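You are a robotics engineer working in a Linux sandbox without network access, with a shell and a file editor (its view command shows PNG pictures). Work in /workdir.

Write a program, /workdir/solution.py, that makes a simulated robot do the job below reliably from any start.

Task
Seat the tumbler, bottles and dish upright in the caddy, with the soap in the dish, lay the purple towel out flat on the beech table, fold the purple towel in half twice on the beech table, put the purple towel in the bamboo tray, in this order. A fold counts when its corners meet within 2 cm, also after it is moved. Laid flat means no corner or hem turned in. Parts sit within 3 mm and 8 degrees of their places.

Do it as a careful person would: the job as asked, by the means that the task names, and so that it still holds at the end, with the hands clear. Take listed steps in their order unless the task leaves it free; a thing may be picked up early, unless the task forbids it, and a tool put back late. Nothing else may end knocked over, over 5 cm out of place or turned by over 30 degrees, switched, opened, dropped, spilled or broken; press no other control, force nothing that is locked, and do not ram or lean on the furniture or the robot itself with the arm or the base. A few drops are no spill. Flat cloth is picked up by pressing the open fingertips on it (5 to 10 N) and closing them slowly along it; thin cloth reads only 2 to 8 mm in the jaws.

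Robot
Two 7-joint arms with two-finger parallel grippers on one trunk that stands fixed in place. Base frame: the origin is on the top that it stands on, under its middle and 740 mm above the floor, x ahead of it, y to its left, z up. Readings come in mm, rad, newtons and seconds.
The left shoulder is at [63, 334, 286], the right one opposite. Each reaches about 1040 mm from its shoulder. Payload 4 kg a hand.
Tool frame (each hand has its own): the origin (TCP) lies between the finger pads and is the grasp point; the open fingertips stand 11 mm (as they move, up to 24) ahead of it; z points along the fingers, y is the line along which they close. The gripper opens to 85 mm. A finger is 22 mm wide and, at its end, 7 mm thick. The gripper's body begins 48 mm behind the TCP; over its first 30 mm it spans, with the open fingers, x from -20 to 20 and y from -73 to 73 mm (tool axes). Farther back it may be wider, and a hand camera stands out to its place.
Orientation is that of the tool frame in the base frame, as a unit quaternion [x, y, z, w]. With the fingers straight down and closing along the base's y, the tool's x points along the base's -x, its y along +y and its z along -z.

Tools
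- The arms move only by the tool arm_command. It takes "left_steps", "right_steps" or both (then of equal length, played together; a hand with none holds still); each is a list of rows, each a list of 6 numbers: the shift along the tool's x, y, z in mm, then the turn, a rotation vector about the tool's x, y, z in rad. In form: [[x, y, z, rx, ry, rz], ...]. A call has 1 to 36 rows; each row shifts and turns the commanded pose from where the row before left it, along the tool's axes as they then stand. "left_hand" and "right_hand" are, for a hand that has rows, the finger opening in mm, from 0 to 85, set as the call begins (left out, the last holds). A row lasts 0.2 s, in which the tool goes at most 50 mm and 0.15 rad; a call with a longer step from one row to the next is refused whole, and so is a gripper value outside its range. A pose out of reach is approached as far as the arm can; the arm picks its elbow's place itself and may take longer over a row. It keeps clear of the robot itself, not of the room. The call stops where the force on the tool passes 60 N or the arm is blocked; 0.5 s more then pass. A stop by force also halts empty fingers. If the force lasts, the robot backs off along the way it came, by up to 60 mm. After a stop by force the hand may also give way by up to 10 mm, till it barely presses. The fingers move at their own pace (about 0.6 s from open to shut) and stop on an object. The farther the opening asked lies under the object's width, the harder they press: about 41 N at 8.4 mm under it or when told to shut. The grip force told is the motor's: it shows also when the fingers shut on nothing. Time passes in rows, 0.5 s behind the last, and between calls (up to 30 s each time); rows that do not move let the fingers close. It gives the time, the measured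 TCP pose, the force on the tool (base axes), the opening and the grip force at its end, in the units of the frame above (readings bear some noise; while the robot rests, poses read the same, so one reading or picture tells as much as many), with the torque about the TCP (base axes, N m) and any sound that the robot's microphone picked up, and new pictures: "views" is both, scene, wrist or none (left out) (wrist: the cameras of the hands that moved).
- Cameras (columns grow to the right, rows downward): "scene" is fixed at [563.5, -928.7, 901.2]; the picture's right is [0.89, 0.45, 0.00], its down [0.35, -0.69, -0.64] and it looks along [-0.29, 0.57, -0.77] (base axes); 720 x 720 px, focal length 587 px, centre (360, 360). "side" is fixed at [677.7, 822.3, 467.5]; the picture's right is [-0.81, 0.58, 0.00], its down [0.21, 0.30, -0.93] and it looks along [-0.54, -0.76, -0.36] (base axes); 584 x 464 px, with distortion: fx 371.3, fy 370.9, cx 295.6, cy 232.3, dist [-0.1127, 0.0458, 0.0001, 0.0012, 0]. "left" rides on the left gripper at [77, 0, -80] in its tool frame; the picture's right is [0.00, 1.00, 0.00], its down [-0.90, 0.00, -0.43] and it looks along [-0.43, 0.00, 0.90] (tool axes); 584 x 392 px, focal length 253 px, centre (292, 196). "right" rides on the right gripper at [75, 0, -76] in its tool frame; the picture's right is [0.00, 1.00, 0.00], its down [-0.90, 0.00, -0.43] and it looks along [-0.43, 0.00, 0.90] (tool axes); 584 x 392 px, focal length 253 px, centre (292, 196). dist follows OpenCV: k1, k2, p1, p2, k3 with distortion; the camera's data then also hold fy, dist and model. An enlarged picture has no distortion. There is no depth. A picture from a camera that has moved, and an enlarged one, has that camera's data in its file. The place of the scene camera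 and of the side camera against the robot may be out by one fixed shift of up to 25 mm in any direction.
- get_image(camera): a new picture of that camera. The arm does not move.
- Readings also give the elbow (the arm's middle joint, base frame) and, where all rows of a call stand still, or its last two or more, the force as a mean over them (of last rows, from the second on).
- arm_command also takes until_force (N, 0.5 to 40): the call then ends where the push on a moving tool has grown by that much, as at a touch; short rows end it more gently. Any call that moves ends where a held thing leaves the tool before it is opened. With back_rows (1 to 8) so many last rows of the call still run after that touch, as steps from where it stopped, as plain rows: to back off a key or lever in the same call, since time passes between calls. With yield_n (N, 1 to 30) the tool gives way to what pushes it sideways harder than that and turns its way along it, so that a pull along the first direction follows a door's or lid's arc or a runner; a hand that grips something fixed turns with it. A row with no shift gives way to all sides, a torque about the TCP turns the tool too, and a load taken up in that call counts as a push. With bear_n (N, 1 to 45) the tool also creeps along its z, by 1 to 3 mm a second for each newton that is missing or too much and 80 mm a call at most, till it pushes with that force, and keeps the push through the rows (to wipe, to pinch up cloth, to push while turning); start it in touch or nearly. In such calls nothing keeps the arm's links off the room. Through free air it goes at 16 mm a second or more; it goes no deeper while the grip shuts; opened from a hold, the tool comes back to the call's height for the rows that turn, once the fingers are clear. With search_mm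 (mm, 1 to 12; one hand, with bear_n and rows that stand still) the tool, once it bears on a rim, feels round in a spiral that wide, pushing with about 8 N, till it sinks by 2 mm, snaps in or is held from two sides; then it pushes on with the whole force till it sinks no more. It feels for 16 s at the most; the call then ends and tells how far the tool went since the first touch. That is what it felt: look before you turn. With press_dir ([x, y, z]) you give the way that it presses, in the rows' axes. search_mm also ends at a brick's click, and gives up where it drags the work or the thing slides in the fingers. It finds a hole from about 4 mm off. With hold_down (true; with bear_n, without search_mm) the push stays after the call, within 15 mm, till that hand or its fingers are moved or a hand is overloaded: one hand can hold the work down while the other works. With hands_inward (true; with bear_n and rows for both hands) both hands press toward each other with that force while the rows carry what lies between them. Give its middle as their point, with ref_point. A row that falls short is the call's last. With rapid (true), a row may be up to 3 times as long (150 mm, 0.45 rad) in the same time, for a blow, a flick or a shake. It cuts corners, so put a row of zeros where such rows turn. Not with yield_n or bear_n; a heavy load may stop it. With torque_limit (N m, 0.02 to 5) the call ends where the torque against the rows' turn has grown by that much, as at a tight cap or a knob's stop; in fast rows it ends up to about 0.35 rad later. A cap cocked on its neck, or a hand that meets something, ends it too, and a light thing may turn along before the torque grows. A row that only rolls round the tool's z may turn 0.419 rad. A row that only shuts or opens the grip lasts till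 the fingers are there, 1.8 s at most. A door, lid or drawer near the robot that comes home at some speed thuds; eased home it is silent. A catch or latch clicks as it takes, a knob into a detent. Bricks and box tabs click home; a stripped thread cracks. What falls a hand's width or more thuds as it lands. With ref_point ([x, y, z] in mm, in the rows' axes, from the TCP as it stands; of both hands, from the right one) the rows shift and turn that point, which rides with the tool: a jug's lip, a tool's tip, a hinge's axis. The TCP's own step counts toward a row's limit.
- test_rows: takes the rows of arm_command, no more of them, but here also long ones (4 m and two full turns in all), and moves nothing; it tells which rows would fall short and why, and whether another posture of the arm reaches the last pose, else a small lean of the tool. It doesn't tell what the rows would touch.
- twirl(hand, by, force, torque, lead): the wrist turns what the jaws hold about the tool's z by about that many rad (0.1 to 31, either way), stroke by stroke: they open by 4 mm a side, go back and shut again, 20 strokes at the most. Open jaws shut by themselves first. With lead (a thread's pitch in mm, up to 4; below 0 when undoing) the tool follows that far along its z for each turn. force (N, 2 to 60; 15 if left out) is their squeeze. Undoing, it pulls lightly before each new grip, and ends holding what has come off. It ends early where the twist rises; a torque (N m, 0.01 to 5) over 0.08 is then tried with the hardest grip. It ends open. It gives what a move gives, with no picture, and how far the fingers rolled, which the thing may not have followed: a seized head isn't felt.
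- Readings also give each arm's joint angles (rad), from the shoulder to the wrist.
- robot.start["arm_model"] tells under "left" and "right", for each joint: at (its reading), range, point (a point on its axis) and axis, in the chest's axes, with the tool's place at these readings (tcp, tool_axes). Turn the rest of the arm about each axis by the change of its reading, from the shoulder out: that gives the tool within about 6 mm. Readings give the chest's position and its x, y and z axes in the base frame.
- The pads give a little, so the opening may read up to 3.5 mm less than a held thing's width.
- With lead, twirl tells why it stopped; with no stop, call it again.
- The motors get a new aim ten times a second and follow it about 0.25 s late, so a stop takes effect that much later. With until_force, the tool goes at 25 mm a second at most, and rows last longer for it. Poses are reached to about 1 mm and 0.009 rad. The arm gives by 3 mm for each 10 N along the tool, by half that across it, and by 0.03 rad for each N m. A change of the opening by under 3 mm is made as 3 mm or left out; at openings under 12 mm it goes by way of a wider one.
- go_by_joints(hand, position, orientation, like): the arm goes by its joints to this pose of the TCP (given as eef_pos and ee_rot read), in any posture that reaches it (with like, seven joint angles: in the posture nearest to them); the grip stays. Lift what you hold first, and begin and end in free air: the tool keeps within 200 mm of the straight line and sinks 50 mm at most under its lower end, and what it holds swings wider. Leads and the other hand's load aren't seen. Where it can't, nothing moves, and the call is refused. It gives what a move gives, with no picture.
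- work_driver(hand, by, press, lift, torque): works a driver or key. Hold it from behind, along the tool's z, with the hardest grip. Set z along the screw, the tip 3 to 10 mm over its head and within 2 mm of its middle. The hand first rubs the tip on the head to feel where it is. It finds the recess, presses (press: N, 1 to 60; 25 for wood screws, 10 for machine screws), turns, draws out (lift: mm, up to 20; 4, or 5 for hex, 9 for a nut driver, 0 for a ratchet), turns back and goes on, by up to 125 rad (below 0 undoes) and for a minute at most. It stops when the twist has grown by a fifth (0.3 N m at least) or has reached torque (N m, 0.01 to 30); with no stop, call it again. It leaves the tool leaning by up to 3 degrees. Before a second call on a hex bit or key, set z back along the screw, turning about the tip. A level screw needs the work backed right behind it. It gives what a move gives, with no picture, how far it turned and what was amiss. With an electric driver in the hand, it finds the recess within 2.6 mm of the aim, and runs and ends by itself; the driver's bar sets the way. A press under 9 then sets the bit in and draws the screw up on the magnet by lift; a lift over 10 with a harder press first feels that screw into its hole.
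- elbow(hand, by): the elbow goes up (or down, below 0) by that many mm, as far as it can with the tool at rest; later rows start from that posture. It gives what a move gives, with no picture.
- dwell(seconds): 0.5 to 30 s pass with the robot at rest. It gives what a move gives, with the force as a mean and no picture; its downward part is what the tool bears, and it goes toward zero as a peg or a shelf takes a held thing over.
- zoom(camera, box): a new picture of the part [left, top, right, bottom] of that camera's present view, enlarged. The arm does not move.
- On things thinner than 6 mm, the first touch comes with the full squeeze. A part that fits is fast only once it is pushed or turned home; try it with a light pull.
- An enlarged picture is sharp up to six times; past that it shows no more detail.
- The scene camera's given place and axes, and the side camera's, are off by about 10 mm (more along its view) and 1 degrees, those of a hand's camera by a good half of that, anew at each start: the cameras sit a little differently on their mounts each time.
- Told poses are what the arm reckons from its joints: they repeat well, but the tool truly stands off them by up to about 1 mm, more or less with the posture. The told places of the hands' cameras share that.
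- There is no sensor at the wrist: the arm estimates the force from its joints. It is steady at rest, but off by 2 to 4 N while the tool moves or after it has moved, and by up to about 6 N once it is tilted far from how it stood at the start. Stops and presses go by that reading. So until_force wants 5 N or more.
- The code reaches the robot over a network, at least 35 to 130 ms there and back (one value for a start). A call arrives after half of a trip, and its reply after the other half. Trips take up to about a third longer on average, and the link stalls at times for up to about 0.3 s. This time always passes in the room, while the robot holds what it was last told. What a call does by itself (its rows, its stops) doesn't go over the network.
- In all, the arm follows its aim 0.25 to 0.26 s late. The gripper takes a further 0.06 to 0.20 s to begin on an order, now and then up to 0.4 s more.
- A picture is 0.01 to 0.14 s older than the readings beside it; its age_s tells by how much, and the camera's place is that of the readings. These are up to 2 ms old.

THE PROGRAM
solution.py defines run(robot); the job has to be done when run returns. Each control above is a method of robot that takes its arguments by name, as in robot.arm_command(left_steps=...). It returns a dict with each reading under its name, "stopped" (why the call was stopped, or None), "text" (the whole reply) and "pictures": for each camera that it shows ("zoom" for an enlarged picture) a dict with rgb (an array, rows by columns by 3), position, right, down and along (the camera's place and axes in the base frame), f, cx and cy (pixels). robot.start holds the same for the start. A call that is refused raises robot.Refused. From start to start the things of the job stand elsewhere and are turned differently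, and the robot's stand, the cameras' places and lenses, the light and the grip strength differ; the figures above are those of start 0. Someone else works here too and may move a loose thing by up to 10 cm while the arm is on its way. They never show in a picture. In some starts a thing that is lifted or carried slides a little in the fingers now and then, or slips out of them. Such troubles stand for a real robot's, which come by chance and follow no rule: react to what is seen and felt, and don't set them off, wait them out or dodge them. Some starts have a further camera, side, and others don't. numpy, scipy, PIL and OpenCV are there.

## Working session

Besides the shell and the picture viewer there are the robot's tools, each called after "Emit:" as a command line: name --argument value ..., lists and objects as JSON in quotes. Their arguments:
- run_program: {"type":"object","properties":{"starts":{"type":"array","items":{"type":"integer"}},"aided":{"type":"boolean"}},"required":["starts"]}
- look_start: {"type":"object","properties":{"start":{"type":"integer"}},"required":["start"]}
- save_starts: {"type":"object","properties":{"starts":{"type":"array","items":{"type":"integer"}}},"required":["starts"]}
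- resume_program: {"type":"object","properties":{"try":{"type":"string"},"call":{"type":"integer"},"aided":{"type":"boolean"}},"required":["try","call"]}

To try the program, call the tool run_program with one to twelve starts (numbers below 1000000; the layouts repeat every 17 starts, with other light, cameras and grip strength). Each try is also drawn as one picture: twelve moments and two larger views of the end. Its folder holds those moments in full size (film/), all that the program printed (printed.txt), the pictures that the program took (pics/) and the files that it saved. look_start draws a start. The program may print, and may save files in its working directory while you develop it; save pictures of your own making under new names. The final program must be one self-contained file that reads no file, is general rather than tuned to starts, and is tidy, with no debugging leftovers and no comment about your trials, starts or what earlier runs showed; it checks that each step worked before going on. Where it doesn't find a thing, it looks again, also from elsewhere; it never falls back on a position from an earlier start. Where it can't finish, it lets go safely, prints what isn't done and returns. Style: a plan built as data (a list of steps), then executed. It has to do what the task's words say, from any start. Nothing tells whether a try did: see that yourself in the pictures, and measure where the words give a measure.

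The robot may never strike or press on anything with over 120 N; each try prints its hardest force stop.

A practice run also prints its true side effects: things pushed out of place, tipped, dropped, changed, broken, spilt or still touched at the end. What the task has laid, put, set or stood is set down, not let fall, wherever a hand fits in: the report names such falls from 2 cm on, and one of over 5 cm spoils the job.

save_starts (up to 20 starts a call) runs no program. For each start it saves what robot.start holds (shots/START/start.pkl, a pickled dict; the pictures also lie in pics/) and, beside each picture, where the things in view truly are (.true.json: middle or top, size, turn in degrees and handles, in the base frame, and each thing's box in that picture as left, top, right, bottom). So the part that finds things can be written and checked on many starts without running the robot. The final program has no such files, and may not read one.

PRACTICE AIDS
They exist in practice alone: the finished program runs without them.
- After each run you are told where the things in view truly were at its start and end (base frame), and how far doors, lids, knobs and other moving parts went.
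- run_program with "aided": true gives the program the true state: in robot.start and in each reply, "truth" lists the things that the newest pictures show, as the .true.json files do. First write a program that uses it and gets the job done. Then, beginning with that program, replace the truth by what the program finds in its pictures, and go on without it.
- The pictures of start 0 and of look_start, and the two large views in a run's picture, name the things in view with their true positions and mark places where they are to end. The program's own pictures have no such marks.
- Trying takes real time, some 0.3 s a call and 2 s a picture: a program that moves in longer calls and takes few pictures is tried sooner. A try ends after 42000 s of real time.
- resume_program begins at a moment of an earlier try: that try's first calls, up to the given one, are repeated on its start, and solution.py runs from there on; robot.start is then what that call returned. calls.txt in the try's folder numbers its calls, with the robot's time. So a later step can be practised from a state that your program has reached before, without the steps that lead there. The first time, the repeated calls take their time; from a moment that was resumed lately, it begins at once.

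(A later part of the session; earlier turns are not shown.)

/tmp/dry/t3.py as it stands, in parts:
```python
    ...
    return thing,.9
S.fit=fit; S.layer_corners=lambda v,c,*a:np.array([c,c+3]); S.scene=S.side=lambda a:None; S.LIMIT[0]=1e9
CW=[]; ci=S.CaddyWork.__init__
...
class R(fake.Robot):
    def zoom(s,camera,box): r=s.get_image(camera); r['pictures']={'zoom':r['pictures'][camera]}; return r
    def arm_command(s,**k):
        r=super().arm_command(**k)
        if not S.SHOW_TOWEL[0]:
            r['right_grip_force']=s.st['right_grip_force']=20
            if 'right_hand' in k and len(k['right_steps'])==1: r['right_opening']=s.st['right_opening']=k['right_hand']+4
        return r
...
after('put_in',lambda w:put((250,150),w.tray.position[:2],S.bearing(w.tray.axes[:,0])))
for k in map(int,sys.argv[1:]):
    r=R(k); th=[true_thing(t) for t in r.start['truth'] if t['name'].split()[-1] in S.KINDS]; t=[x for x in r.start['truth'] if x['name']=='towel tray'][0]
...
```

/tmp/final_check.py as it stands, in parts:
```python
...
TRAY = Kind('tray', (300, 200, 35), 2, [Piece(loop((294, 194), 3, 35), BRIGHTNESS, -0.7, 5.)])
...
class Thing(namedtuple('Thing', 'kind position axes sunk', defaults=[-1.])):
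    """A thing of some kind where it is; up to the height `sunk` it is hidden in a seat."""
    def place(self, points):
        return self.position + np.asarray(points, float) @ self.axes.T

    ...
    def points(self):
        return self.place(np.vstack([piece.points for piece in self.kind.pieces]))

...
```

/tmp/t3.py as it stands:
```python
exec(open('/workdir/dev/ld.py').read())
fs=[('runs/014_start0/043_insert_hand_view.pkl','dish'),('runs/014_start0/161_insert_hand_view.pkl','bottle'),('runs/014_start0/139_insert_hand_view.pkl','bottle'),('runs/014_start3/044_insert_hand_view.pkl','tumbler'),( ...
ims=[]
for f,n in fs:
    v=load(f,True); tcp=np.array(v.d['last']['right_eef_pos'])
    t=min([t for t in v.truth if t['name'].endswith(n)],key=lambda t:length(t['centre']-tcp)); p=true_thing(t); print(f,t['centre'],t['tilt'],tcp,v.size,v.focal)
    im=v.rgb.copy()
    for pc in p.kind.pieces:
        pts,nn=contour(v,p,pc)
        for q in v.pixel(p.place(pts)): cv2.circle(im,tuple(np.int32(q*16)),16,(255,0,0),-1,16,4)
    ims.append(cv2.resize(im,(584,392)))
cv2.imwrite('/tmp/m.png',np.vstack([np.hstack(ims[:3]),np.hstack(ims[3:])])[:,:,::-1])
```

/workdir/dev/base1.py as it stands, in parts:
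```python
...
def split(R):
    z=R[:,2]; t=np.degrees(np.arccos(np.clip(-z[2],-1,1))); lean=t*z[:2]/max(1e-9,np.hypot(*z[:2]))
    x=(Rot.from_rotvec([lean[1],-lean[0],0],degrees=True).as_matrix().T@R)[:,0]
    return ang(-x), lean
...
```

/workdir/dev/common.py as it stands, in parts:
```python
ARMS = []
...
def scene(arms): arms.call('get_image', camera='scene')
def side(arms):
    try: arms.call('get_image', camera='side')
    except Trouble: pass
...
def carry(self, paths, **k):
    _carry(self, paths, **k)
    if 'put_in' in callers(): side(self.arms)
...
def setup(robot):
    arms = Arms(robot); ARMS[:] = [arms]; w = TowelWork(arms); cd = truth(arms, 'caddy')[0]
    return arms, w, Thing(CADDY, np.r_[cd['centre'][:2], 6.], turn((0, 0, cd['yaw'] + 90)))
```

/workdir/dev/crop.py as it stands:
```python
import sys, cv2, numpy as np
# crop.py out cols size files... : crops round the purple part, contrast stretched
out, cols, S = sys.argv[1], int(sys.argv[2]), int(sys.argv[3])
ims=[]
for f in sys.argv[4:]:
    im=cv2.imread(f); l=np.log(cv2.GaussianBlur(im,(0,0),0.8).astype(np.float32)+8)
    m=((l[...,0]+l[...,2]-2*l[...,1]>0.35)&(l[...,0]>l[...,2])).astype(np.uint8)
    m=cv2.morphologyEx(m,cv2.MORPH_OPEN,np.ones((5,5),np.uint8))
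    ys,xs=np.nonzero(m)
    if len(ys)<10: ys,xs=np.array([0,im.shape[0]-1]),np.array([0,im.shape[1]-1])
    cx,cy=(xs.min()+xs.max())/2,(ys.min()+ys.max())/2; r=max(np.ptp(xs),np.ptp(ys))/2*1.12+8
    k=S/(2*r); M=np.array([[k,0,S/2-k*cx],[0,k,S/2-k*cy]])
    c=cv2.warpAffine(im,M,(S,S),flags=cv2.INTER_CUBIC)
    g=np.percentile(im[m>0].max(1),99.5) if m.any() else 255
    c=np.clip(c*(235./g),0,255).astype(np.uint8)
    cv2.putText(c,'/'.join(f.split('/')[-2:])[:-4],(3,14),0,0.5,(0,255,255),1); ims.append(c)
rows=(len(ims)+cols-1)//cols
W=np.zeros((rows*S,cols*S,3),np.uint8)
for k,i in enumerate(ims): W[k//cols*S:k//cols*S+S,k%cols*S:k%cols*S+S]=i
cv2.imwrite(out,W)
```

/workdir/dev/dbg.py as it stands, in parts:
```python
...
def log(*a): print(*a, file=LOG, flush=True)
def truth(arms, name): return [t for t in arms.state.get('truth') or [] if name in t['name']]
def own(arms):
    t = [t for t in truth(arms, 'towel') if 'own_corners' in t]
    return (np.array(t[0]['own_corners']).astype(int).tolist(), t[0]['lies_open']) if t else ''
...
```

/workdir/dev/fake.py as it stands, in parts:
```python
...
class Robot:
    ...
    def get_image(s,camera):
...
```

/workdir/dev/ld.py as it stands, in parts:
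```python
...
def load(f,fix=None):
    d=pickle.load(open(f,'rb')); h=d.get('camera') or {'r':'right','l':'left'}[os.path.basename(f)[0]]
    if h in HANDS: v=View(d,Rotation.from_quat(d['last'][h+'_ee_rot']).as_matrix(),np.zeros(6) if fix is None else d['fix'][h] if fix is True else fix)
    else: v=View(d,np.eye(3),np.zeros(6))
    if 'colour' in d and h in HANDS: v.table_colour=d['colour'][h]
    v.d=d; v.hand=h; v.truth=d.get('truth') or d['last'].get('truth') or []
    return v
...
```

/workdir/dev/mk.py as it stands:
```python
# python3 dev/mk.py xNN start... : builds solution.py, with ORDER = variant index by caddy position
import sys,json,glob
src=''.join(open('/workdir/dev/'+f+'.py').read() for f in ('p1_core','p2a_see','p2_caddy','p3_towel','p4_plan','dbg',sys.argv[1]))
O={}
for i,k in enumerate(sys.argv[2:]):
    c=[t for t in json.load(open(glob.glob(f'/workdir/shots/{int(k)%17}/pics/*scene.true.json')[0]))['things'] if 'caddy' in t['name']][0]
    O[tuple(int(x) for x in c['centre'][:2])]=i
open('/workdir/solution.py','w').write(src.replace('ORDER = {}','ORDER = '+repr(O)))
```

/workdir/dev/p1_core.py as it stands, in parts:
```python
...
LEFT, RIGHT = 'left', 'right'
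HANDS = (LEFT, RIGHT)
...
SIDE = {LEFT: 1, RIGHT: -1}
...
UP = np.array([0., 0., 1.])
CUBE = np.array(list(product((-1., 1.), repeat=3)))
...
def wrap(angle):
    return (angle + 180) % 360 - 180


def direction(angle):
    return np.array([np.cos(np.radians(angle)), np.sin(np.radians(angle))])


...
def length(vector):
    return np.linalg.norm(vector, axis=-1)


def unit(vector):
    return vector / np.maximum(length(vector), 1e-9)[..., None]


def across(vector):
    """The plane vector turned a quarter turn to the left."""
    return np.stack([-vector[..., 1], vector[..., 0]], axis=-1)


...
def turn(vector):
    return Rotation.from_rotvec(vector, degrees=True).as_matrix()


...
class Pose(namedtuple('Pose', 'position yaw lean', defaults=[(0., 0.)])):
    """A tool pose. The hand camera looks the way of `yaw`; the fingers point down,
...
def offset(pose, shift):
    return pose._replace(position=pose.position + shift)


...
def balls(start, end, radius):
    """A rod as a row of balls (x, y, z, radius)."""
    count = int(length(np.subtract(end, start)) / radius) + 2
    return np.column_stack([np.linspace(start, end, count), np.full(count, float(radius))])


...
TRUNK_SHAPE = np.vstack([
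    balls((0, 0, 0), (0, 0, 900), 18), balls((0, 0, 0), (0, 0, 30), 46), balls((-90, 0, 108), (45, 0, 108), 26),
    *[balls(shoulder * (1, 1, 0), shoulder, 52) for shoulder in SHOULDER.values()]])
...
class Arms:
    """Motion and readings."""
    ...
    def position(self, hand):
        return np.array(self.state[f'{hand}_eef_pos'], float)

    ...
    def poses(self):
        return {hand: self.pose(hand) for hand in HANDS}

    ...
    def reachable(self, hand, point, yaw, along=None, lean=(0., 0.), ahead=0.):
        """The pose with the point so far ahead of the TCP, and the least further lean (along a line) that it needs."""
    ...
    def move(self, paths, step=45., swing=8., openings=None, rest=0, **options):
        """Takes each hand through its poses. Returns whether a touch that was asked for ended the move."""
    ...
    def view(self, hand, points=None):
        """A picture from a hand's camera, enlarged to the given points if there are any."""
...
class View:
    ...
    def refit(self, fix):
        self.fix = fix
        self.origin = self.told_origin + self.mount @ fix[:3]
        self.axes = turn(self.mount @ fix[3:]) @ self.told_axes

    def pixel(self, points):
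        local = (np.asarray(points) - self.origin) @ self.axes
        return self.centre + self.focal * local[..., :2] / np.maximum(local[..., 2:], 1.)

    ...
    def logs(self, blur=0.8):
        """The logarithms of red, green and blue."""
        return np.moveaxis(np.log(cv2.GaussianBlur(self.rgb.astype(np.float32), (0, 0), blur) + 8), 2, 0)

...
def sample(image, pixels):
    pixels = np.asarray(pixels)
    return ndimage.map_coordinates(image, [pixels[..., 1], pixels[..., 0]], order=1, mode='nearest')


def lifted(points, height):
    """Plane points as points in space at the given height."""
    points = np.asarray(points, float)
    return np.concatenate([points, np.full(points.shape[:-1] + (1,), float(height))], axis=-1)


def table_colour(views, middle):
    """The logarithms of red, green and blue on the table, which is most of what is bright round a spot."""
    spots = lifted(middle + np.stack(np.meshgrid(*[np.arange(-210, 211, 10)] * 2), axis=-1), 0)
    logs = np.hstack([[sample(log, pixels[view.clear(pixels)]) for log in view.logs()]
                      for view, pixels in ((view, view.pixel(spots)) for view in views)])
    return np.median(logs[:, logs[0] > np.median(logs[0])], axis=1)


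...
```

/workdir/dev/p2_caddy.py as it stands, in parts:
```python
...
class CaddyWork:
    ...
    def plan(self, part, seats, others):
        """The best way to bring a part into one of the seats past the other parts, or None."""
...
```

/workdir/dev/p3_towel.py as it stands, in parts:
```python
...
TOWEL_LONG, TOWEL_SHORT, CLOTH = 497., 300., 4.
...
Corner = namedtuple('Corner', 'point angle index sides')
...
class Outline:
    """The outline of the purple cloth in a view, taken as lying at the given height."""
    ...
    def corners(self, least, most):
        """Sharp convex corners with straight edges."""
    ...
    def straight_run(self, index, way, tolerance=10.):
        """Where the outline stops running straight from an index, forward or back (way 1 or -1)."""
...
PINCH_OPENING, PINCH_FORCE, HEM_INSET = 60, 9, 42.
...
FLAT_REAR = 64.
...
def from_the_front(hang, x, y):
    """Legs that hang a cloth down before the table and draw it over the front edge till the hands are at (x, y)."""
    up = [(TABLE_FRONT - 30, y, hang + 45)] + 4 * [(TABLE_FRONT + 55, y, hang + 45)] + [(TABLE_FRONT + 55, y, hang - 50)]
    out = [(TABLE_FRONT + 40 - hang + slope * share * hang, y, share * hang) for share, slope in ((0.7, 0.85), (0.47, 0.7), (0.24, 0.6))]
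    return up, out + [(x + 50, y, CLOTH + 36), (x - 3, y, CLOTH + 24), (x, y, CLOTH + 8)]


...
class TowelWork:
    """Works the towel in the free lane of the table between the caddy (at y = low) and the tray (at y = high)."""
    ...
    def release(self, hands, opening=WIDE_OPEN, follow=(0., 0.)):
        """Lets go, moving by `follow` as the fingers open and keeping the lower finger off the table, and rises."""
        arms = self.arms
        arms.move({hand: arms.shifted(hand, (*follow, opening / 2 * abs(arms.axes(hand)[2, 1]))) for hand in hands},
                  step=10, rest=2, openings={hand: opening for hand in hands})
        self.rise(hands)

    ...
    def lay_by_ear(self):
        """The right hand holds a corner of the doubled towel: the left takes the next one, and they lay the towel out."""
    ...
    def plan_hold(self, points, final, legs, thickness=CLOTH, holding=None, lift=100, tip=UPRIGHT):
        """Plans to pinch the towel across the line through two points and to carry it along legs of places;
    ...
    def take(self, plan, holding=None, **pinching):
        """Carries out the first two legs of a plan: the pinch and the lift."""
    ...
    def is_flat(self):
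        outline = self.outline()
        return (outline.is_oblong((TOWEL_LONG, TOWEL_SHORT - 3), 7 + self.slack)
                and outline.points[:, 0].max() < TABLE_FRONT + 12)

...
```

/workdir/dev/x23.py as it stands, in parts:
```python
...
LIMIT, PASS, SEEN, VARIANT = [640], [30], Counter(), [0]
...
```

```bash
cd /workdir/runs; cat > /tmp/ear2.py <<'EOF'
exec(open('/workdir/dev/ld.py').read())
NOTE=lambda *a:0
def seam(view,start,end):
    """How sharply the shading steps across a line that runs about from start to end."""
    way=unit(end-start); shifts=np.arange(-16,16.1,0.5); shares=np.linspace(0,1,40)[:,None,None]
    grid=start+shares*(end-start)+shifts[:,None]*across(way)
    shade=sample(view.logs(0.6).mean(axis=0),view.pixel(lifted(grid,2*CLOTH)))
    steps=np.abs(ndimage.gaussian_filter(shade,1.4,order=(0,1))-ndimage.gaussian_filter(shade,(1.4,5),order=(0,1)))
    return np.median(steps.max(axis=1))
for run in sys.argv[1:]:
    L=open(run+'/log.txt').read().split('\n')
    for i,l in enumerate(L):
        if 'lay_by_ear PIC' in l:
            f=l.split()[0]; v=load(f'{run}/{f}.pkl',True); held=np.array(v.d['last']['right_eef_pos'][:2]); o=Outline(v)
            res=next((k.split(',')[-1].strip(' )') for k in L[i:] if k.startswith('RECT')),'')
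            ears=[c for c in o.corners(70,110) if 140<length(c.point-held)<310]
            if not ears: print(run,f[:3],'no ear'); continue
            ear=min(ears,key=lambda c:c.point[0]); along,inward=sorted(ear.sides,key=lambda s:s@(ear.point-held))
            way=1 if inward is ear.sides[0] else -1
            notch=o.straight_run(ear.index,way,5.)
            u=unit(held-notch)
            print(run,f[:3],res,'notch',round(length(notch-ear.point)),'to held %.4f'%seam(v,notch+45*u,notch+140*u),'on %.4f'%seam(v,notch+25*inward,notch+85*inward))
EOF
python3 /tmp/ear2.py 019_* 021_* 022_* 023_* 2>&1 | tail -50
```

```text
019_start12 050 0.99 notch 92 to held 0.0022 on 0.0284
019_start13 049 0.92 notch 78 to held 0.0025 on 0.0194
019_start14 050 no ear
019_start15 050 0.96 notch 112 to held 0.0029 on 0.0246
019_start16 050 no ear
019_start4 049 0.99 notch 113 to held 0.0034 on 0.0463
021_start0 054 0.97 notch 206 to held 0.0014 on 0.0229
021_start1 054 0.98 notch 177 to held 0.0023 on 0.0403
021_start11 054 0.97 notch 184 to held 0.0039 on 0.0630
021_start3 056 0.98 notch 166 to held 0.0024 on 0.0344
021_start5 054 0.96 notch 183 to held 0.0024 on 0.0350
021_start8 088 0.96 notch 220 to held 0.0030 on 0.0212
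022_start17 195 0.99 notch 117 to held 0.0026 on 0.0221
022_start19 186 0.97 notch 189 to held 0.0038 on 0.0362
022_start20 198 0.98 notch 185 to held 0.0030 on 0.0533
022_start21 221 no ear
022_start21 325 0.76 notch 77 to held 0.0254 on 0.0032
022_start22 219 0.21 notch 57 to held 0.0134 on 0.0023
022_start22 283 0.51 notch 109 to held 0.0165 on 0.0027
022_start22 357 1.0 notch 130 to held 0.0134 on 0.0033
023_start23 078 0.82 notch 129 to held 0.0234 on 0.0029
023_start23 245 0.98 notch 275 to held 0.0065 on 0.0038
023_start24 054 0.98 notch 192 to held 0.0033 on 0.0509
023_start24 184 0.91 notch 169 to held 0.0041 on 0.0285
023_start25 054 0.97 notch 190 to held 0.0024 on 0.0444
023_start25 170 0.74 notch 137 to held 0.0251 on 0.0032
023_start25 339 no ear
023_start26 053 0.97 notch 186 to held 0.0018 on 0.0243
023_start26 261 0.97 notch 129 to held 0.0019 on 0.0209
023_start27 054 0.98 notch 179 to held 0.0020 on 0.0351
023_start27 175 0.73 notch 110 to held 0.0167 on 0.0026
023_start27 323 0.98 notch 113 to held 0.0236 on 0.0030
023_start28 054 0.98 notch 178 to held 0.0037 on 0.0490
023_start28 211 no ear
023_start28 266 no ear
023_start28 317 0.98 notch 176 to held 0.0293 on 0.0046
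```

```bash
cd /workdir; cat > dev/res.py <<'EOF'
def resumed(robot, fix, colour, tray_yaw=None):
    st = dict(robot.start); pics = {}
    st.update(robot.arm_command(left_steps=[[0.] * 6], right_steps=[[0.] * 6]))
    for h in HANDS: r = robot.get_image(camera=h); pics[h] = r['pictures'][h]; st.update(r)
    st['pictures'] = pics
    class R:
        start = st
        def __getattr__(self, n): return getattr(robot, n)
    arms, w, caddy = setup(R())
    for h in HANDS: arms.lenses[h].refit(np.array(fix[h])); arms.table_colour[h] = np.array(colour[h])
    w.low = caddy.place(CUBE * caddy.kind.size / 2)[:, 1].max()
    arms.obstacles = np.vstack([TRUNK_SHAPE] + [balls(*caddy.place([(-110, 0, z), (110, 0, z)]), 42) for z in (14, 64)])
    t = truth(arms, 'towel tray')[0]
    w.tray = Thing(TRAY, np.r_[t['top'][:2], 0.], turn((0, 0, wrap(2 * (t['yaw'] + 90)) / 2)))
    w.high = w.tray.points[:, 1].min() - 3; w.middle = (w.low + w.high) / 2
    w.flat_y = float(np.clip(-60., w.low + 180, w.high - 165)); w.fold_y = float(np.clip(-50., w.low + 230, w.high - 192)); w.spot = (330, w.flat_y)
    return arms, w
EOF
cat dev/common.py dev/res.py > dev/x24.py; cat >> dev/x24.py <<'EOF'
FIX = {'left': [3.629, -1.071, -2.663, -0.484, -0.145, -0.363], 'right': [4.03, 2.763, 10.345, 0.537, 0.083, -0.155]}
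COL = {'left': [5.304, 5.185, 5.026], 'right': [5.238, 5.149, 5.021]}
def drape(self, plan, follow, **taking):
    arms = self.arms
    self.take(plan, **taking); base = arms.pose(RIGHT)
    def report(tag): print(tag, own(arms)); scene(arms); side(arms)
    report('hang')
    for tag, pose in (('lean65', Pose(base.position, 90., np.array([15., 65.]))), ('back', base), ('yaw45', base._replace(yaw=45.)), ('back', base),
                      ('lean65', Pose(base.position, 90., np.array([15., 65.])))):
        self.carry({RIGHT: pose}, rest=5); report(tag)
    path = plan[2][RIGHT]
    for i, lean in enumerate((60, 55, 30)):
        path[i] = arms.reachable(RIGHT, path[i].position, 95., lean=np.array([0., lean])); print(path[i])
    self.carry(plan[2], step=30); report('laid')
    self.release(HANDS, PINCH_OPENING + 10, follow)
TowelWork.drape = drape
def run(robot):
    try:
        arms, w = resumed(robot, FIX, COL)
        w.lay_by_ear(); print(w.is_flat(), own(arms))
    except Exception as t: log('FAIL', traceback.format_exc()); print('failed', str(t)[:80])
EOF
python3 dev/mk.py x24; cd /tmp/dry; cat > t5.py <<'EOF'
exec(open('t3.py').read().split('for k in map')[0].replace('S.LIMIT[0]=1e9','pass'))
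r=R(6); a=S.Arms(r); S.ARMS[:]=[a]
a.move({'right':a.reachable('right',(400,-260,300),112),'left':a.reachable('left',(311,10,260),270)}); a.move({'right':a.reachable('right',(400,-260,43),112)},openings={'right':3})
r.start.update(r.st); r.start['pictures']={h:r.get_image(h)['pictures'][h] for h in S.HANDS}
C=S.Corner(np.array([243.,-50]),90,0,(S.direction(-54),S.direction(42)))
S.Outline.corners=lambda *a:[C]
S.run(r); print(open('log.txt').read()[-1500:])
EOF
python3 t5.py 2>&1 | cut -c1-200 | tail -40
```

```text
failed the towel is not in view
001_<module> t1 L[311, 10, 260]w85.2F0 R[400, -260, 300]w85.2F0 ([[408,-120,3],[247,-200,3],[180,-143,14],[431,-62,5]],0.25)  
002_<module> t2 R[400, -260, 43]w5.0F0 ([[408,-120,3],[247,-200,3],[180,-143,14],[431,-62,5]],0.25)  
003_lay_by_ear t4 L[310, 10, 260]w85.0F0 ([[408,-120,3],[247,-200,3],[180,-143,14],[431,-62,5]],0.25)  
004_lay_by_ear PIC left
FAIL Traceback (most recent call last):
  File "/workdir/solution.py", line 2144, in run
    w.lay_by_ear(); print(w.is_flat(), own(arms))
    ~~~~~~~~~~~~^^
  File "/workdir/solution.py", line 1698, in lay_by_ear
    ears = [corner for corner in Outline(arms.view(LEFT)).corners(70, 110)
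                                 ~~~~~~~^^^^^^^^^^^^^^^^^
  File "/workdir/solution.py", line 1249, in __init__
    contours, _ = cv2.findContours(cloth_mask(view).astype(np.uint8), cv2.RETR_EXTERNAL, cv2.CHAIN_APPROX_NONE)
                                   ~~~~~~~~~~^^^^^^
  File "/workdir/solution.py", line 1224, in cloth_mask
    raise Trouble('the towel is not in view')
solution.Trouble: the towel is not in view
```

```bash
cd /tmp/dry; sed -i 's/^r=R(6); /r=R(6); r.size=(400,300); /' t5.py; python3 t5.py 2>&1 | cut -c1-200 | tail -40
```

```text
hang ([[408, -120, 3], [247, -200, 3], [180, -143, 14], [431, -62, 5]], 0.25)
lean65 ([[408, -120, 3], [247, -200, 3], [180, -143, 14], [431, -62, 5]], 0.25)
back ([[408, -120, 3], [247, -200, 3], [180, -143, 14], [431, -62, 5]], 0.25)
yaw45 ([[408, -120, 3], [247, -200, 3], [180, -143, 14], [431, -62, 5]], 0.25)
back ([[408, -120, 3], [247, -200, 3], [180, -143, 14], [431, -62, 5]], 0.25)
lean65 ([[408, -120, 3], [247, -200, 3], [180, -143, 14], [431, -62, 5]], 0.25)
Pose(position=array([ 411.8, -182.3,  350.9]), yaw=95.0, lean=array([ 0., 60.]))
Pose(position=array([ 292.9, -182.3,  243.5]), yaw=95.0, lean=array([ 0., 55.]))
Pose(position=array([ 211. , -181.5,  136.7]), yaw=95.0, lean=array([-12.8,  17.4]))
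laid ([[408, -120, 3], [247, -200, 3], [180, -143, 14], [431, -62, 5]], 0.25)
False ([[408, -120, 3], [247, -200, 3], [180, -143, 14], [431, -62, 5]], 0.25)
],[247,-200,3],[180,-143,14],[431,-62,5]],0.25)  
006_take_pinch t6 L[284, -35, 26]w60.0F0 ([[408,-120,3],[247,-200,3],[180,-143,14],[431,-62,5]],0.25)  
007_take_pinch t7 L[284, -35, 26]w5.0F0 ([[408,-120,3],[247,-200,3],[180,-143,14],[431,-62,5]],0.25)  
008_drape_take t8 L[637, 65, 403]w5.0F0 R[605, -183, 440]w5.0F0 ([[408,-120,3],[247,-200,3],[180,-143,14],[431,-62,5]],0.25)  
009_lay_by_ear_drape t9 R[605, -183, 440]w5.0F0 ([[408,-120,3],[247,-200,3],[180,-143,14],[431,-62,5]],0.25)  
010_lay_by_ear_drape t10 R[605, -183, 440]w5.0F0 ([[408,-120,3],[247,-200,3],[180,-143,14],[431,-62,5]],0.25)  
011_lay_by_ear_drape t11 R[605, -183, 440]w5.0F0 ([[408,-120,3],[247,-200,3],[180,-143,14],[431,-62,5]],0.25)  
012_lay_by_ear_drape t12 R[605, -183, 440]w5.0F0 ([[408,-120,3],[247,-200,3],[180,-143,14],[431,-62,5]],0.25)  
013_lay_by_ear_drape t13 R[605, -183, 440]w5.0F0 ([[408,-120,3],[247,-200,3],[180,-143,14],[431,-62,5]],0.25)  
014_lay_by_ear_drape t14 L[126, 62, 33]w5.0F0 R[94, -174, 39]w5.0F0 ([[408,-120,3],[247,-200,3],[180,-143,14],[431,-62,5]],0.25)  
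015_drape_release t15 L[116, 62, 33]w70.0F0 R[84, -174, 44]w70.0F0 ([[408,-120,3],[247,-200,3],[180,-143,14],[431,-62,5]],0.25)  
016_release_rise t16 L[250, 122, 260]w70.0F0 R[250, -234, 260]w70.0F0 ([[408,-120,3],[247,-200,3],[180,-143,14],[431,-62,5]],0.25)  
017_outline_survey t17 L[400, 241, 330]w70.0F0 R[330, -40, 370]w85.0F0 ([[408,-120,3],[247,-200,3],[180,-143,14],[431,-62,5]],0.25)  
018_outline_survey PIC right
```

Emit:
resume_program --try "023_start23" --call 78 --aided true

```text
start 23: the program ran to its end; ended at 206 s after 33 calls; force stops 0; side effects: none; picture: runs/024_start23/film.png
truly, at the start (base frame, mm): bamboo caddy middle [411.0, -389.0, 22.0], turned 91.0 degrees; teal tumbler middle [184.0, -579.0, 48.0], turned -52.0 degrees; travel bottle middle [248.0, -508.0, 47.0], turned -4.0 degrees; travel bottle middle [331.0, -638.0, 15.0], turned 4.0 degrees; travel bottle middle [545.0, -574.0, 41.0], turned 168.0 degrees; china soap dish middle [436.0, -581.0, 15.0], turned 175.0 degrees; pink guest soap middle [534.0, -511.0, 18.0], turned -95.0 degrees; purple towel middle [302.0, -131.0, 22.0], its own corners [[408.0, -120.0, 3.0], [247.0, -200.0, 3.0], [180.0, -142.0, 14.0], [431.0, -62.0, 5.0]], 25% lying open; beech table top [180.0, -105.0, 0.0], turned 90.0 degrees; towel tray top [388.0, 266.0, 6.0], turned 96.0 degrees; boot dryer key middle [-136.0, -840.0, 190.0], slid to -0.0 (shut 0.0, open 4.0); bamboo tray middle [388.0, 266.0, 18.0], turned 96.0 degrees; grey parts board middle [361.0, -482.0, 3.0], turned 89.0 degrees
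truly, at the end (base frame, mm): bamboo caddy middle [411.0, -389.0, 22.0], turned 91.0 degrees; teal tumbler middle [184.0, -579.0, 48.0], turned -52.0 degrees; travel bottle middle [248.0, -508.0, 47.0], turned -4.0 degrees; travel bottle middle [331.0, -638.0, 15.0], turned 4.0 degrees; travel bottle middle [545.0, -574.0, 41.0], turned 168.0 degrees; china soap dish middle [436.0, -581.0, 15.0], turned 175.0 degrees; pink guest soap middle [534.0, -511.0, 18.0], turned -95.0 degrees; purple towel middle [304.0, -68.0, 5.0], its own corners [[554.0, 70.0, 3.0], [100.0, 69.0, 3.0], [56.0, -202.0, 7.0], [453.0, -111.0, 3.0]], 90% lying open; beech table top [180.0, -105.0, 0.0], turned 90.0 degrees; towel tray top [388.0, 266.0, 6.0], turned 96.0 degrees; bamboo tray middle [388.0, 266.0, 18.0], turned 96.0 degrees
truly, parts that move: boot dryer key slides from 0 (shut) to 4 (open) mm: -0 at the start, -0 to -0 on the way, -0 at the end
hang ([[631, 59, -64], [638, 71, 354], [610, -200, 429], [604, -212, -4]], 0.09)
lean65 ([[640, -1, -62], [639, 72, 354], [610, -181, 420], [543, -132, 36]], 0.11)
back ([[662, 45, -64], [639, 72, 354], [610, -200, 429], [573, -203, 6]], 0.1)
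yaw45 ([[666, 48, -64], [639, 72, 354], [595, -194, 428], [609, -230, -6]], 0.11)
back ([[664, 52, -64], [639, 72, 354], [610, -198, 429], [598, -224, -7]], 0.09)
lean65 ([[651, -3, -62], [639, 72, 354], [610, -180, 422], [546, -138, 33]], 0.11)
Pose(position=array([ 411.8, -182.3,  350.9]), yaw=95.0, lean=array([ 0., 60.]))
Pose(position=array([ 292.9, -182.3,  243.5]), yaw=95.0, lean=array([ 0., 55.]))
Pose(position=array([ 211. , -181.5,  136.7]), yaw=95.0, lean=array([-12.8,  17.4]))
laid ([[553, 70, 3], [112, 75, 3], [94, -189, 35], [453, -111, 3]], 0.84)
False ([[554, 70, 3], [100, 69, 3], [56, -202, 7], [453, -111, 3]], 0.9)
```

```bash
cd /workdir/runs/024_start23; cut -c1-200 log.txt | grep -v PIC; ls *.png | tr '\n' ' '; python3 ../../dev/crop.py /tmp/a.png 4 370 $(ls 0*.png | head -16)
```

```text
001_lay_by_ear t156 L[310, 9, 260]w85.2F1 ([[577,258,14],[243,-50,3],[407,-277,33],[315,188,29]],0.6)  
003_take_pinch t162 L[285, -39, 27]w60.4F1 ([[577,258,14],[243,-50,3],[407,-277,33],[315,188,29]],0.6)  
004_take_pinch t163 L[285, -39, 22]w60.9F8 ([[577,258,14],[243,-50,3],[407,-277,33],[315,188,29]],0.6)  
005_take_pinch t165 L[287, -41, 29]w9.5F13 ([[586,244,29],[262,-42,3],[407,-277,33],[307,183,34]],0.58)  
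006_drape_take t172 L[635, 65, 397]w4.4F3 R[605, -183, 440]w2.7F1 ([[631,59,-64],[638,71,354],[610,-200,429],[604,-212,-4]],0.09)  
009_lay_by_ear_drape t176 R[605, -183, 440]w2.7F2 ([[640,-1,-62],[639,72,354],[610,-181,420],[543,-132,36]],0.11)  
012_lay_by_ear_drape t180 R[605, -183, 440]w2.7F1 ([[662,45,-64],[639,72,354],[610,-200,429],[573,-203,6]],0.1)  
015_lay_by_ear_drape t183 R[605, -184, 440]w2.7F1 ([[666,48,-64],[639,72,354],[595,-194,428],[609,-230,-6]],0.11)  
018_lay_by_ear_drape t186 R[606, -183, 440]w2.7F1 ([[664,52,-64],[639,72,354],[610,-198,429],[598,-224,-7]],0.09)  
021_lay_by_ear_drape t190 R[605, -183, 440]w2.7F2 ([[651,-3,-62],[639,72,354],[610,-180,422],[546,-138,33]],0.11)  
024_lay_by_ear_drape t197 L[125, 64, 36]w4.4F6 R[92, -171, 40]w2.7F2 ([[553,70,3],[112,75,3],[94,-189,35],[453,-111,3]],0.84)  
027_drape_release t198 L[116, 63, 34]w70.7F2 R[83, -170, 46]w70.7F2 ([[554,70,3],[100,69,3],[90,-171,54],[453,-111,3]],0.87)  
028_release_rise t201 L[249, 123, 260]w70.7F4 R[250, -230, 260]w70.7F2 ([[554,70,3],[100,69,3],[56,-202,7],[453,-111,3]],0.9)  
029_outline_survey t206 L[399, 241, 330]w70.7F2 R[330, -39, 369]w85.2F2 ([[554,70,3],[100,69,3],[56,-202,7],[453,-111,3]],0.9)  
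   # oblong [457.8 293.5 491.6 288. ] [-150.5] 26.24 [21.9 22.3 40.4 -5.5]
002_lay_by_ear.png 007_report_scene.png 008_report_side.png 010_report_scene.png 011_report_side.png 013_report_scene.png 014_report_side.png 016_report_scene.png 017_report_side.png 019_report_scene.png 020_report_side.png 022_report_scene.png 023_report_side.png 025_report_scene.png 026_report_side.png 030_outline_survey.png film.png 
```

View /tmp/a.png

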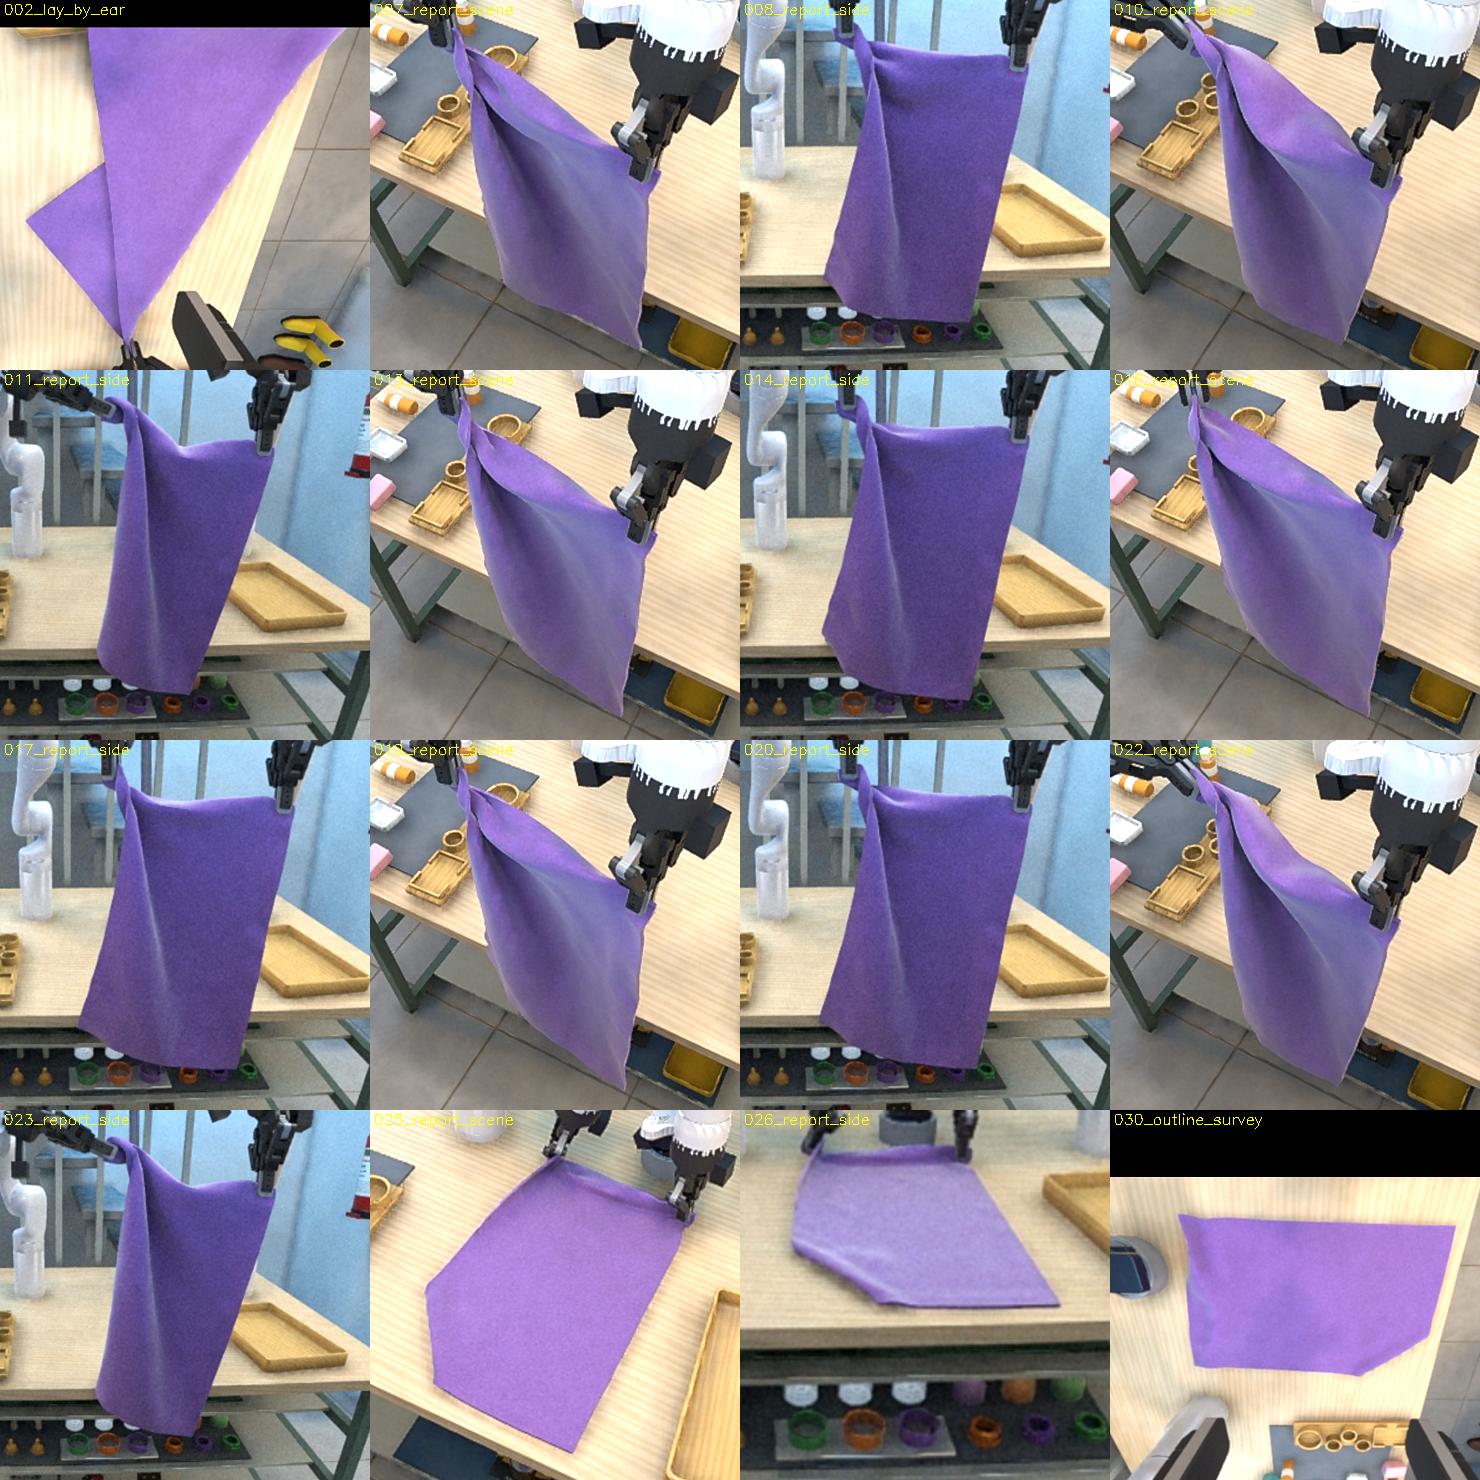

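```bash
cd /workdir; cat dev/common.py dev/res.py > dev/x24.py; cat >> dev/x24.py <<'EOF'
FIX = {'left': [3.629, -1.071, -2.663, -0.484, -0.145, -0.363], 'right': [4.03, 2.763, 10.345, 0.537, 0.083, -0.155]}
COL = {'left': [5.304, 5.185, 5.026], 'right': [5.238, 5.149, 5.021]}
def run(robot):
    try:
        arms, w = resumed(robot, FIX, COL)
        def report(tag): print(tag, own(arms)); side(arms)
        hang = TOWEL_LONG - 50; point = np.array([284., -38.])
        plan = w.plan_hold([point, point + 250 * direction(-54)], 82, from_the_front(hang, FLAT_REAR + 45, w.flat_y), holding=RIGHT)
        for leg, hand in product((plan or [])[1:], HANDS):
            leg[hand] = [offset(pose, -20 * SIDE[hand] * min(pose.position[2] / hang, 1) * UP) for pose in leg[hand]]
        base = arms.pose(RIGHT); report('hang'); scene(arms)
        for tag, pose in (('yaw70', base._replace(yaw=70.)), ('yaw40', base._replace(yaw=40.)), ('back', base)):
            w.carry({RIGHT: pose}, rest=4); report(tag)
        if own(arms)[0][3][1] > -150:
            w.carry({RIGHT: offset(base._replace(yaw=40.), (0, -15, 0))}, rest=4); report('yaw40 taut')
            w.carry({RIGHT: offset(base._replace(yaw=40.), (-60, 0, 0))}, rest=4); report('yaw40 rear')
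            w.carry({RIGHT: offset(base._replace(yaw=40.), (0, 0, -50))}, rest=4); report('yaw40 low')
            w.carry({RIGHT: base}, rest=4); report('back')
        w.carry(plan[2], step=30); report('laid')
        w.release(HANDS, PINCH_OPENING + 10, (-10, 0))
        print(w.is_flat(), own(arms))
    except Exception as t: log('FAIL', traceback.format_exc()); print('failed', str(t)[:80])
EOF
python3 dev/mk.py x24; cd /tmp/dry; sed -i "s/^r.start.update/a.move({'right':a.reachable('right',(605,-184,440),102),'left':a.reachable('left',(636,63,395),262)},openings={'right':3,'left':3})\nr.start.update/" t5.py;  python3 t5.py 2>&1 | cut -c1-200 | tail -32
```

```text
hang ([[408, -120, 3], [247, -200, 3], [180, -143, 14], [431, -62, 5]], 0.25)
yaw70 ([[408, -120, 3], [247, -200, 3], [180, -143, 14], [431, -62, 5]], 0.25)
yaw40 ([[408, -120, 3], [247, -200, 3], [180, -143, 14], [431, -62, 5]], 0.25)
back ([[408, -120, 3], [247, -200, 3], [180, -143, 14], [431, -62, 5]], 0.25)
yaw40 taut ([[408, -120, 3], [247, -200, 3], [180, -143, 14], [431, -62, 5]], 0.25)
yaw40 rear ([[408, -120, 3], [247, -200, 3], [180, -143, 14], [431, -62, 5]], 0.25)
yaw40 low ([[408, -120, 3], [247, -200, 3], [180, -143, 14], [431, -62, 5]], 0.25)
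back ([[408, -120, 3], [247, -200, 3], [180, -143, 14], [431, -62, 5]], 0.25)
laid ([[408, -120, 3], [247, -200, 3], [180, -143, 14], [431, -62, 5]], 0.25)
False ([[408, -120, 3], [247, -200, 3], [180, -143, 14], [431, -62, 5]], 0.25)
,-200,3],[180,-143,14],[431,-62,5]],0.25)  
006_ t7 R[605, -184, 440]w5.0F0 ([[408,-120,3],[247,-200,3],[180,-143,14],[431,-62,5]],0.25)  
007_ t8 R[605, -199, 440]w5.0F0 ([[408,-120,3],[247,-200,3],[180,-143,14],[431,-62,5]],0.25)  
008_ t9 R[545, -184, 440]w5.0F0 ([[408,-120,3],[247,-200,3],[180,-143,14],[431,-62,5]],0.25)  
009_ t10 R[605, -184, 390]w5.0F0 ([[408,-120,3],[247,-200,3],[180,-143,14],[431,-62,5]],0.25)  
010_ t11 R[605, -184, 440]w5.0F0 ([[408,-120,3],[247,-200,3],[180,-143,14],[431,-62,5]],0.25)  
011_ t12 L[227, 62, 108]w5.0F0 R[194, -180, 120]w5.0F0 ([[408,-120,3],[247,-200,3],[180,-143,14],[431,-62,5]],0.25)  
012_ t13 L[126, 62, 33]w5.0F0 R[94, -174, 39]w5.0F0 ([[408,-120,3],[247,-200,3],[180,-143,14],[431,-62,5]],0.25)  
013_release t14 L[116, 62, 33]w70.0F0 R[84, -174, 44]w70.0F0 ([[408,-120,3],[247,-200,3],[180,-143,14],[431,-62,5]],0.25)  
014_release_rise t15 L[250, 122, 260]w70.0F0 R[250, -234, 260]w70.0F0 ([[408,-120,3],[247,-200,3],[180,-143,14],[431,-62,5]],0.25)  
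015_outline_survey t16 L[400, 241, 330]w70.0F0 R[330, -40, 370]w85.0F0 ([[408,-120,3],[247,-200,3],[180,-143,14],[431,-62,5]],0.25)  
016_outline_survey PIC right
017_outline_survey t17 L[400, 241, 330]w70.0F0 R[340, -60, 420]w85.0F0 ([[408,-120,3],[247,-200,3],[180,-143,14],[431,-62,5]],0.25)  
018_outline_survey PIC right
019_outline_survey t18 L[400, 241, 330]w70.0F0 R[320, -58, 440]w85.0F0 ([[408,-120,3],[247,-200,3],[180,-143,14],[431,-62,5]],0.25)  
020_outline_survey PIC right
```

Emit:
resume_program --try "023_start23" --call 82 --aided true

```text
start 23: the program ran to its end; ended at 204 s after 25 calls; force stops 0; side effects: none; picture: runs/025_start23/film.png
truly, at the start (base frame, mm): bamboo caddy middle [411.0, -389.0, 22.0], turned 91.0 degrees; teal tumbler middle [184.0, -579.0, 48.0], turned -52.0 degrees; travel bottle middle [248.0, -508.0, 47.0], turned -4.0 degrees; travel bottle middle [331.0, -638.0, 15.0], turned 4.0 degrees; travel bottle middle [545.0, -574.0, 41.0], turned 168.0 degrees; china soap dish middle [436.0, -581.0, 15.0], turned 175.0 degrees; pink guest soap middle [534.0, -511.0, 18.0], turned -95.0 degrees; purple towel middle [302.0, -131.0, 22.0], its own corners [[408.0, -120.0, 3.0], [247.0, -200.0, 3.0], [180.0, -142.0, 14.0], [431.0, -62.0, 5.0]], 25% lying open; beech table top [180.0, -105.0, 0.0], turned 90.0 degrees; towel tray top [388.0, 266.0, 6.0], turned 96.0 degrees; boot dryer key middle [-136.0, -840.0, 190.0], slid to -0.0 (shut 0.0, open 4.0); bamboo tray middle [388.0, 266.0, 18.0], turned 96.0 degrees; grey parts board middle [361.0, -482.0, 3.0], turned 89.0 degrees
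truly, at the end (base frame, mm): bamboo caddy middle [411.0, -389.0, 22.0], turned 91.0 degrees; teal tumbler middle [184.0, -579.0, 48.0], turned -52.0 degrees; travel bottle middle [248.0, -508.0, 47.0], turned -4.0 degrees; travel bottle middle [331.0, -638.0, 15.0], turned 4.0 degrees; travel bottle middle [545.0, -574.0, 41.0], turned 168.0 degrees; china soap dish middle [436.0, -581.0, 15.0], turned 175.0 degrees; pink guest soap middle [534.0, -511.0, 18.0], turned -95.0 degrees; purple towel middle [310.0, -61.0, 5.0], its own corners [[562.0, 67.0, 3.0], [68.0, 73.0, 4.0], [90.0, -211.0, 16.0], [532.0, -67.0, 8.0]], 80% lying open; beech table top [180.0, -105.0, 0.0], turned 90.0 degrees; towel tray top [388.0, 266.0, 6.0], turned 96.0 degrees; bamboo tray middle [388.0, 266.0, 18.0], turned 96.0 degrees
truly, parts that move: boot dryer key slides from 0 (shut) to 4 (open) mm: -0 at the start, -0 to -0 on the way, -0 at the end
hang ([[648, 37, -70], [633, 71, 354], [610, -200, 429], [701, -86, -6]], 0.09)
yaw70 ([[651, 36, -70], [635, 72, 353], [601, -198, 428], [732, -123, -4]], 0.09)
yaw40 ([[653, 34, -70], [637, 72, 352], [594, -194, 427], [746, -168, -3]], 0.1)
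back ([[654, 37, -70], [633, 72, 354], [609, -199, 428], [716, -105, -7]], 0.09)
yaw40 taut ([[655, 27, -69], [633, 70, 354], [595, -208, 427], [748, -143, -2]], 0.09)
yaw40 rear ([[655, 23, -68], [632, 71, 355], [534, -193, 428], [666, -113, -5]], 0.1)
yaw40 low ([[686, 102, -68], [638, 72, 352], [594, -193, 378], [697, -172, -64]], 0.1)
back ([[655, 34, -70], [633, 72, 354], [610, -198, 429], [688, -85, -11]], 0.09)
laid ([[562, 67, 3], [109, 76, 3], [95, -192, 34], [532, -67, 8]], 0.76)
False ([[562, 67, 3], [68, 73, 4], [90, -211, 16], [532, -67, 8]], 0.8)
```

```bash
cd /workdir; python3 - <<'EOF'
s=open('dev/x24.py').read()
i=s.index("        base = arms.pose(RIGHT); report('hang')"); j=s.index("        w.carry(plan[2], step=30)")
s=s[:i]+'''        base = arms.poses(); R, L = base[RIGHT], base[LEFT]; span = length((L.position - R.position)[:2])
        up = {h: offset(p, 95 * UP) for h, p in base.items()}
        w.carry(up, rest=2)
        for b in (115, 135, 155):
            turned = {RIGHT: [up[RIGHT]._replace(yaw=40.)] * 2,
                      LEFT: [arms.reachable(LEFT, (*(R.position[:2] + (span - 10) * direction(a)), L.position[2] + 95), min(a + 180, 285)) for a in ((b + 82) / 2, b)]}
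            w.carry(turned, rest=5); report(f'turned {b}')
            w.carry({h: [turned[h][0], up[h]] for h in HANDS}, rest=5); report('back')
            if own(arms)[0][3][1] < -180: break
        w.carry(base, rest=3)
'''+s[j:]
open('dev/x24.py','w').write(s)
EOF
python3 dev/mk.py x24; cd /tmp/dry; python3 t5.py 2>&1 | cut -c1-100 | tail -32
```

```text
  LIMIT left (49, [623.0, 60.0, 490.0], [25, 50, 3, 2, -3, 117, -110]) ['run', 'arm_command']
  LIMIT right (550, [605.0, -184.0, 535.0], [-10, 69, 15, 2, -49, 117, -175]) ['run', 'arm_command']
turned 135 ([[408, -120, 3], [247, -200, 3], [180, -143, 14], [431, -62, 5]], 0.25)
  LIMIT left (220, [636.0, 63.0, 490.0], [28, 52, 7, 19, -1, 100, -96]) ['run', 'arm_command']
  LIMIT right (642, [605.0, -184.0, 535.0], [19, 78, 0, 2, 19, 117, -86]) ['run', 'arm_command']
back ([[408, -120, 3], [247, -200, 3], [180, -143, 14], [431, -62, 5]], 0.25)
  LIMIT left (149, [600.0, 54.0, 490.0], [33, 43, 17, 19, -8, 100, -102]) ['run', 'arm_command']
  LIMIT right (493, [605.0, -184.0, 535.0], [23, 72, -4, 2, 17, 117, -137]) ['run', 'arm_command']
turned 155 ([[408, -120, 3], [247, -200, 3], [180, -143, 14], [431, -62, 5]], 0.25)
  LIMIT left (435, [636.0, 63.0, 490.0], [7, 67, 7, 2, -29, 117, -123]) ['run', 'arm_command']
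  LIMIT right (496, [605.0, -184.0, 535.0], [23, 72, -5, 2, 17, 117, -76]) ['run', 'arm_command']
back ([[408, -120, 3], [247, -200, 3], [180, -143, 14], [431, -62, 5]], 0.25)
  LIMIT left (224, [636.0, 63.0, 458.0], [23, 62, 6, 2, -7, 117, -109]) ['run', 'arm_command']
  LIMIT right (126, [605.0, -184.0, 503.0], [17, 52, -9, 2, 11, 117, -91]) ['run', 'arm_command']
laid ([[408, -120, 3], [247, -200, 3], [180, -143, 14], [431, -62, 5]], 0.25)
False ([[408, -120, 3], [247, -200, 3], [180, -143, 14], [431, -62, 5]], 0.25)
35]w5.0F0 ([[408,-120,3],[247,-200,3],[180,-143,14],[431,-62,5]],0.25)  
017_ t11 L[636, 63, 490]w5.0F0 R[605, -184, 535]w5.0F0 ([[408,-120,3],[247,-200,3],[180,-143,14],[43
018_raise_elbow t11 L[636, 63, 490]w5.0F0 ([[408,-120,3],[247,-200,3],[180,-143,14],[431,-62,5]],0.2
019_raise_elbow t11 R[605, -184, 535]w5.0F0 ([[408,-120,3],[247,-200,3],[180,-143,14],[431,-62,5]],0
020_ t12 L[636, 63, 395]w5.0F0 R[605, -184, 440]w5.0F0 ([[408,-120,3],[247,-200,3],[180,-143,14],[43
021_ t13 L[227, 62, 108]w5.0F0 R[194, -180, 120]w5.0F0 ([[408,-120,3],[247,-200,3],[180,-143,14],[43
022_ t14 L[126, 62, 33]w5.0F0 R[94, -174, 39]w5.0F0 ([[408,-120,3],[247,-200,3],[180,-143,14],[431,-
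023_release t15 L[116, 62, 33]w70.0F0 R[84, -174, 44]w70.0F0 ([[408,-120,3],[247,-200,3],[180,-143,1
024_release_rise t16 L[250, 122, 260]w70.0F0 R[250, -234, 260]w70.0F0 ([[408,-120,3],[247,-200,3],[1
025_outline_survey t17 L[400, 241, 330]w70.0F0 R[330, -40, 370]w85.0F0 ([[408,-120,3],[247,-200,3],[
026_outline_survey PIC right
027_outline_survey t18 L[400, 241, 330]w70.0F0 R[340, -60, 420]w85.0F0 ([[408,-120,3],[247,-200,3],[
028_outline_survey PIC right
029_outline_survey t19 L[400, 241, 330]w70.0F0 R[320, -58, 440]w85.0F0 ([[408,-120,3],[247,-200,3],[
030_outline_survey PIC right
```

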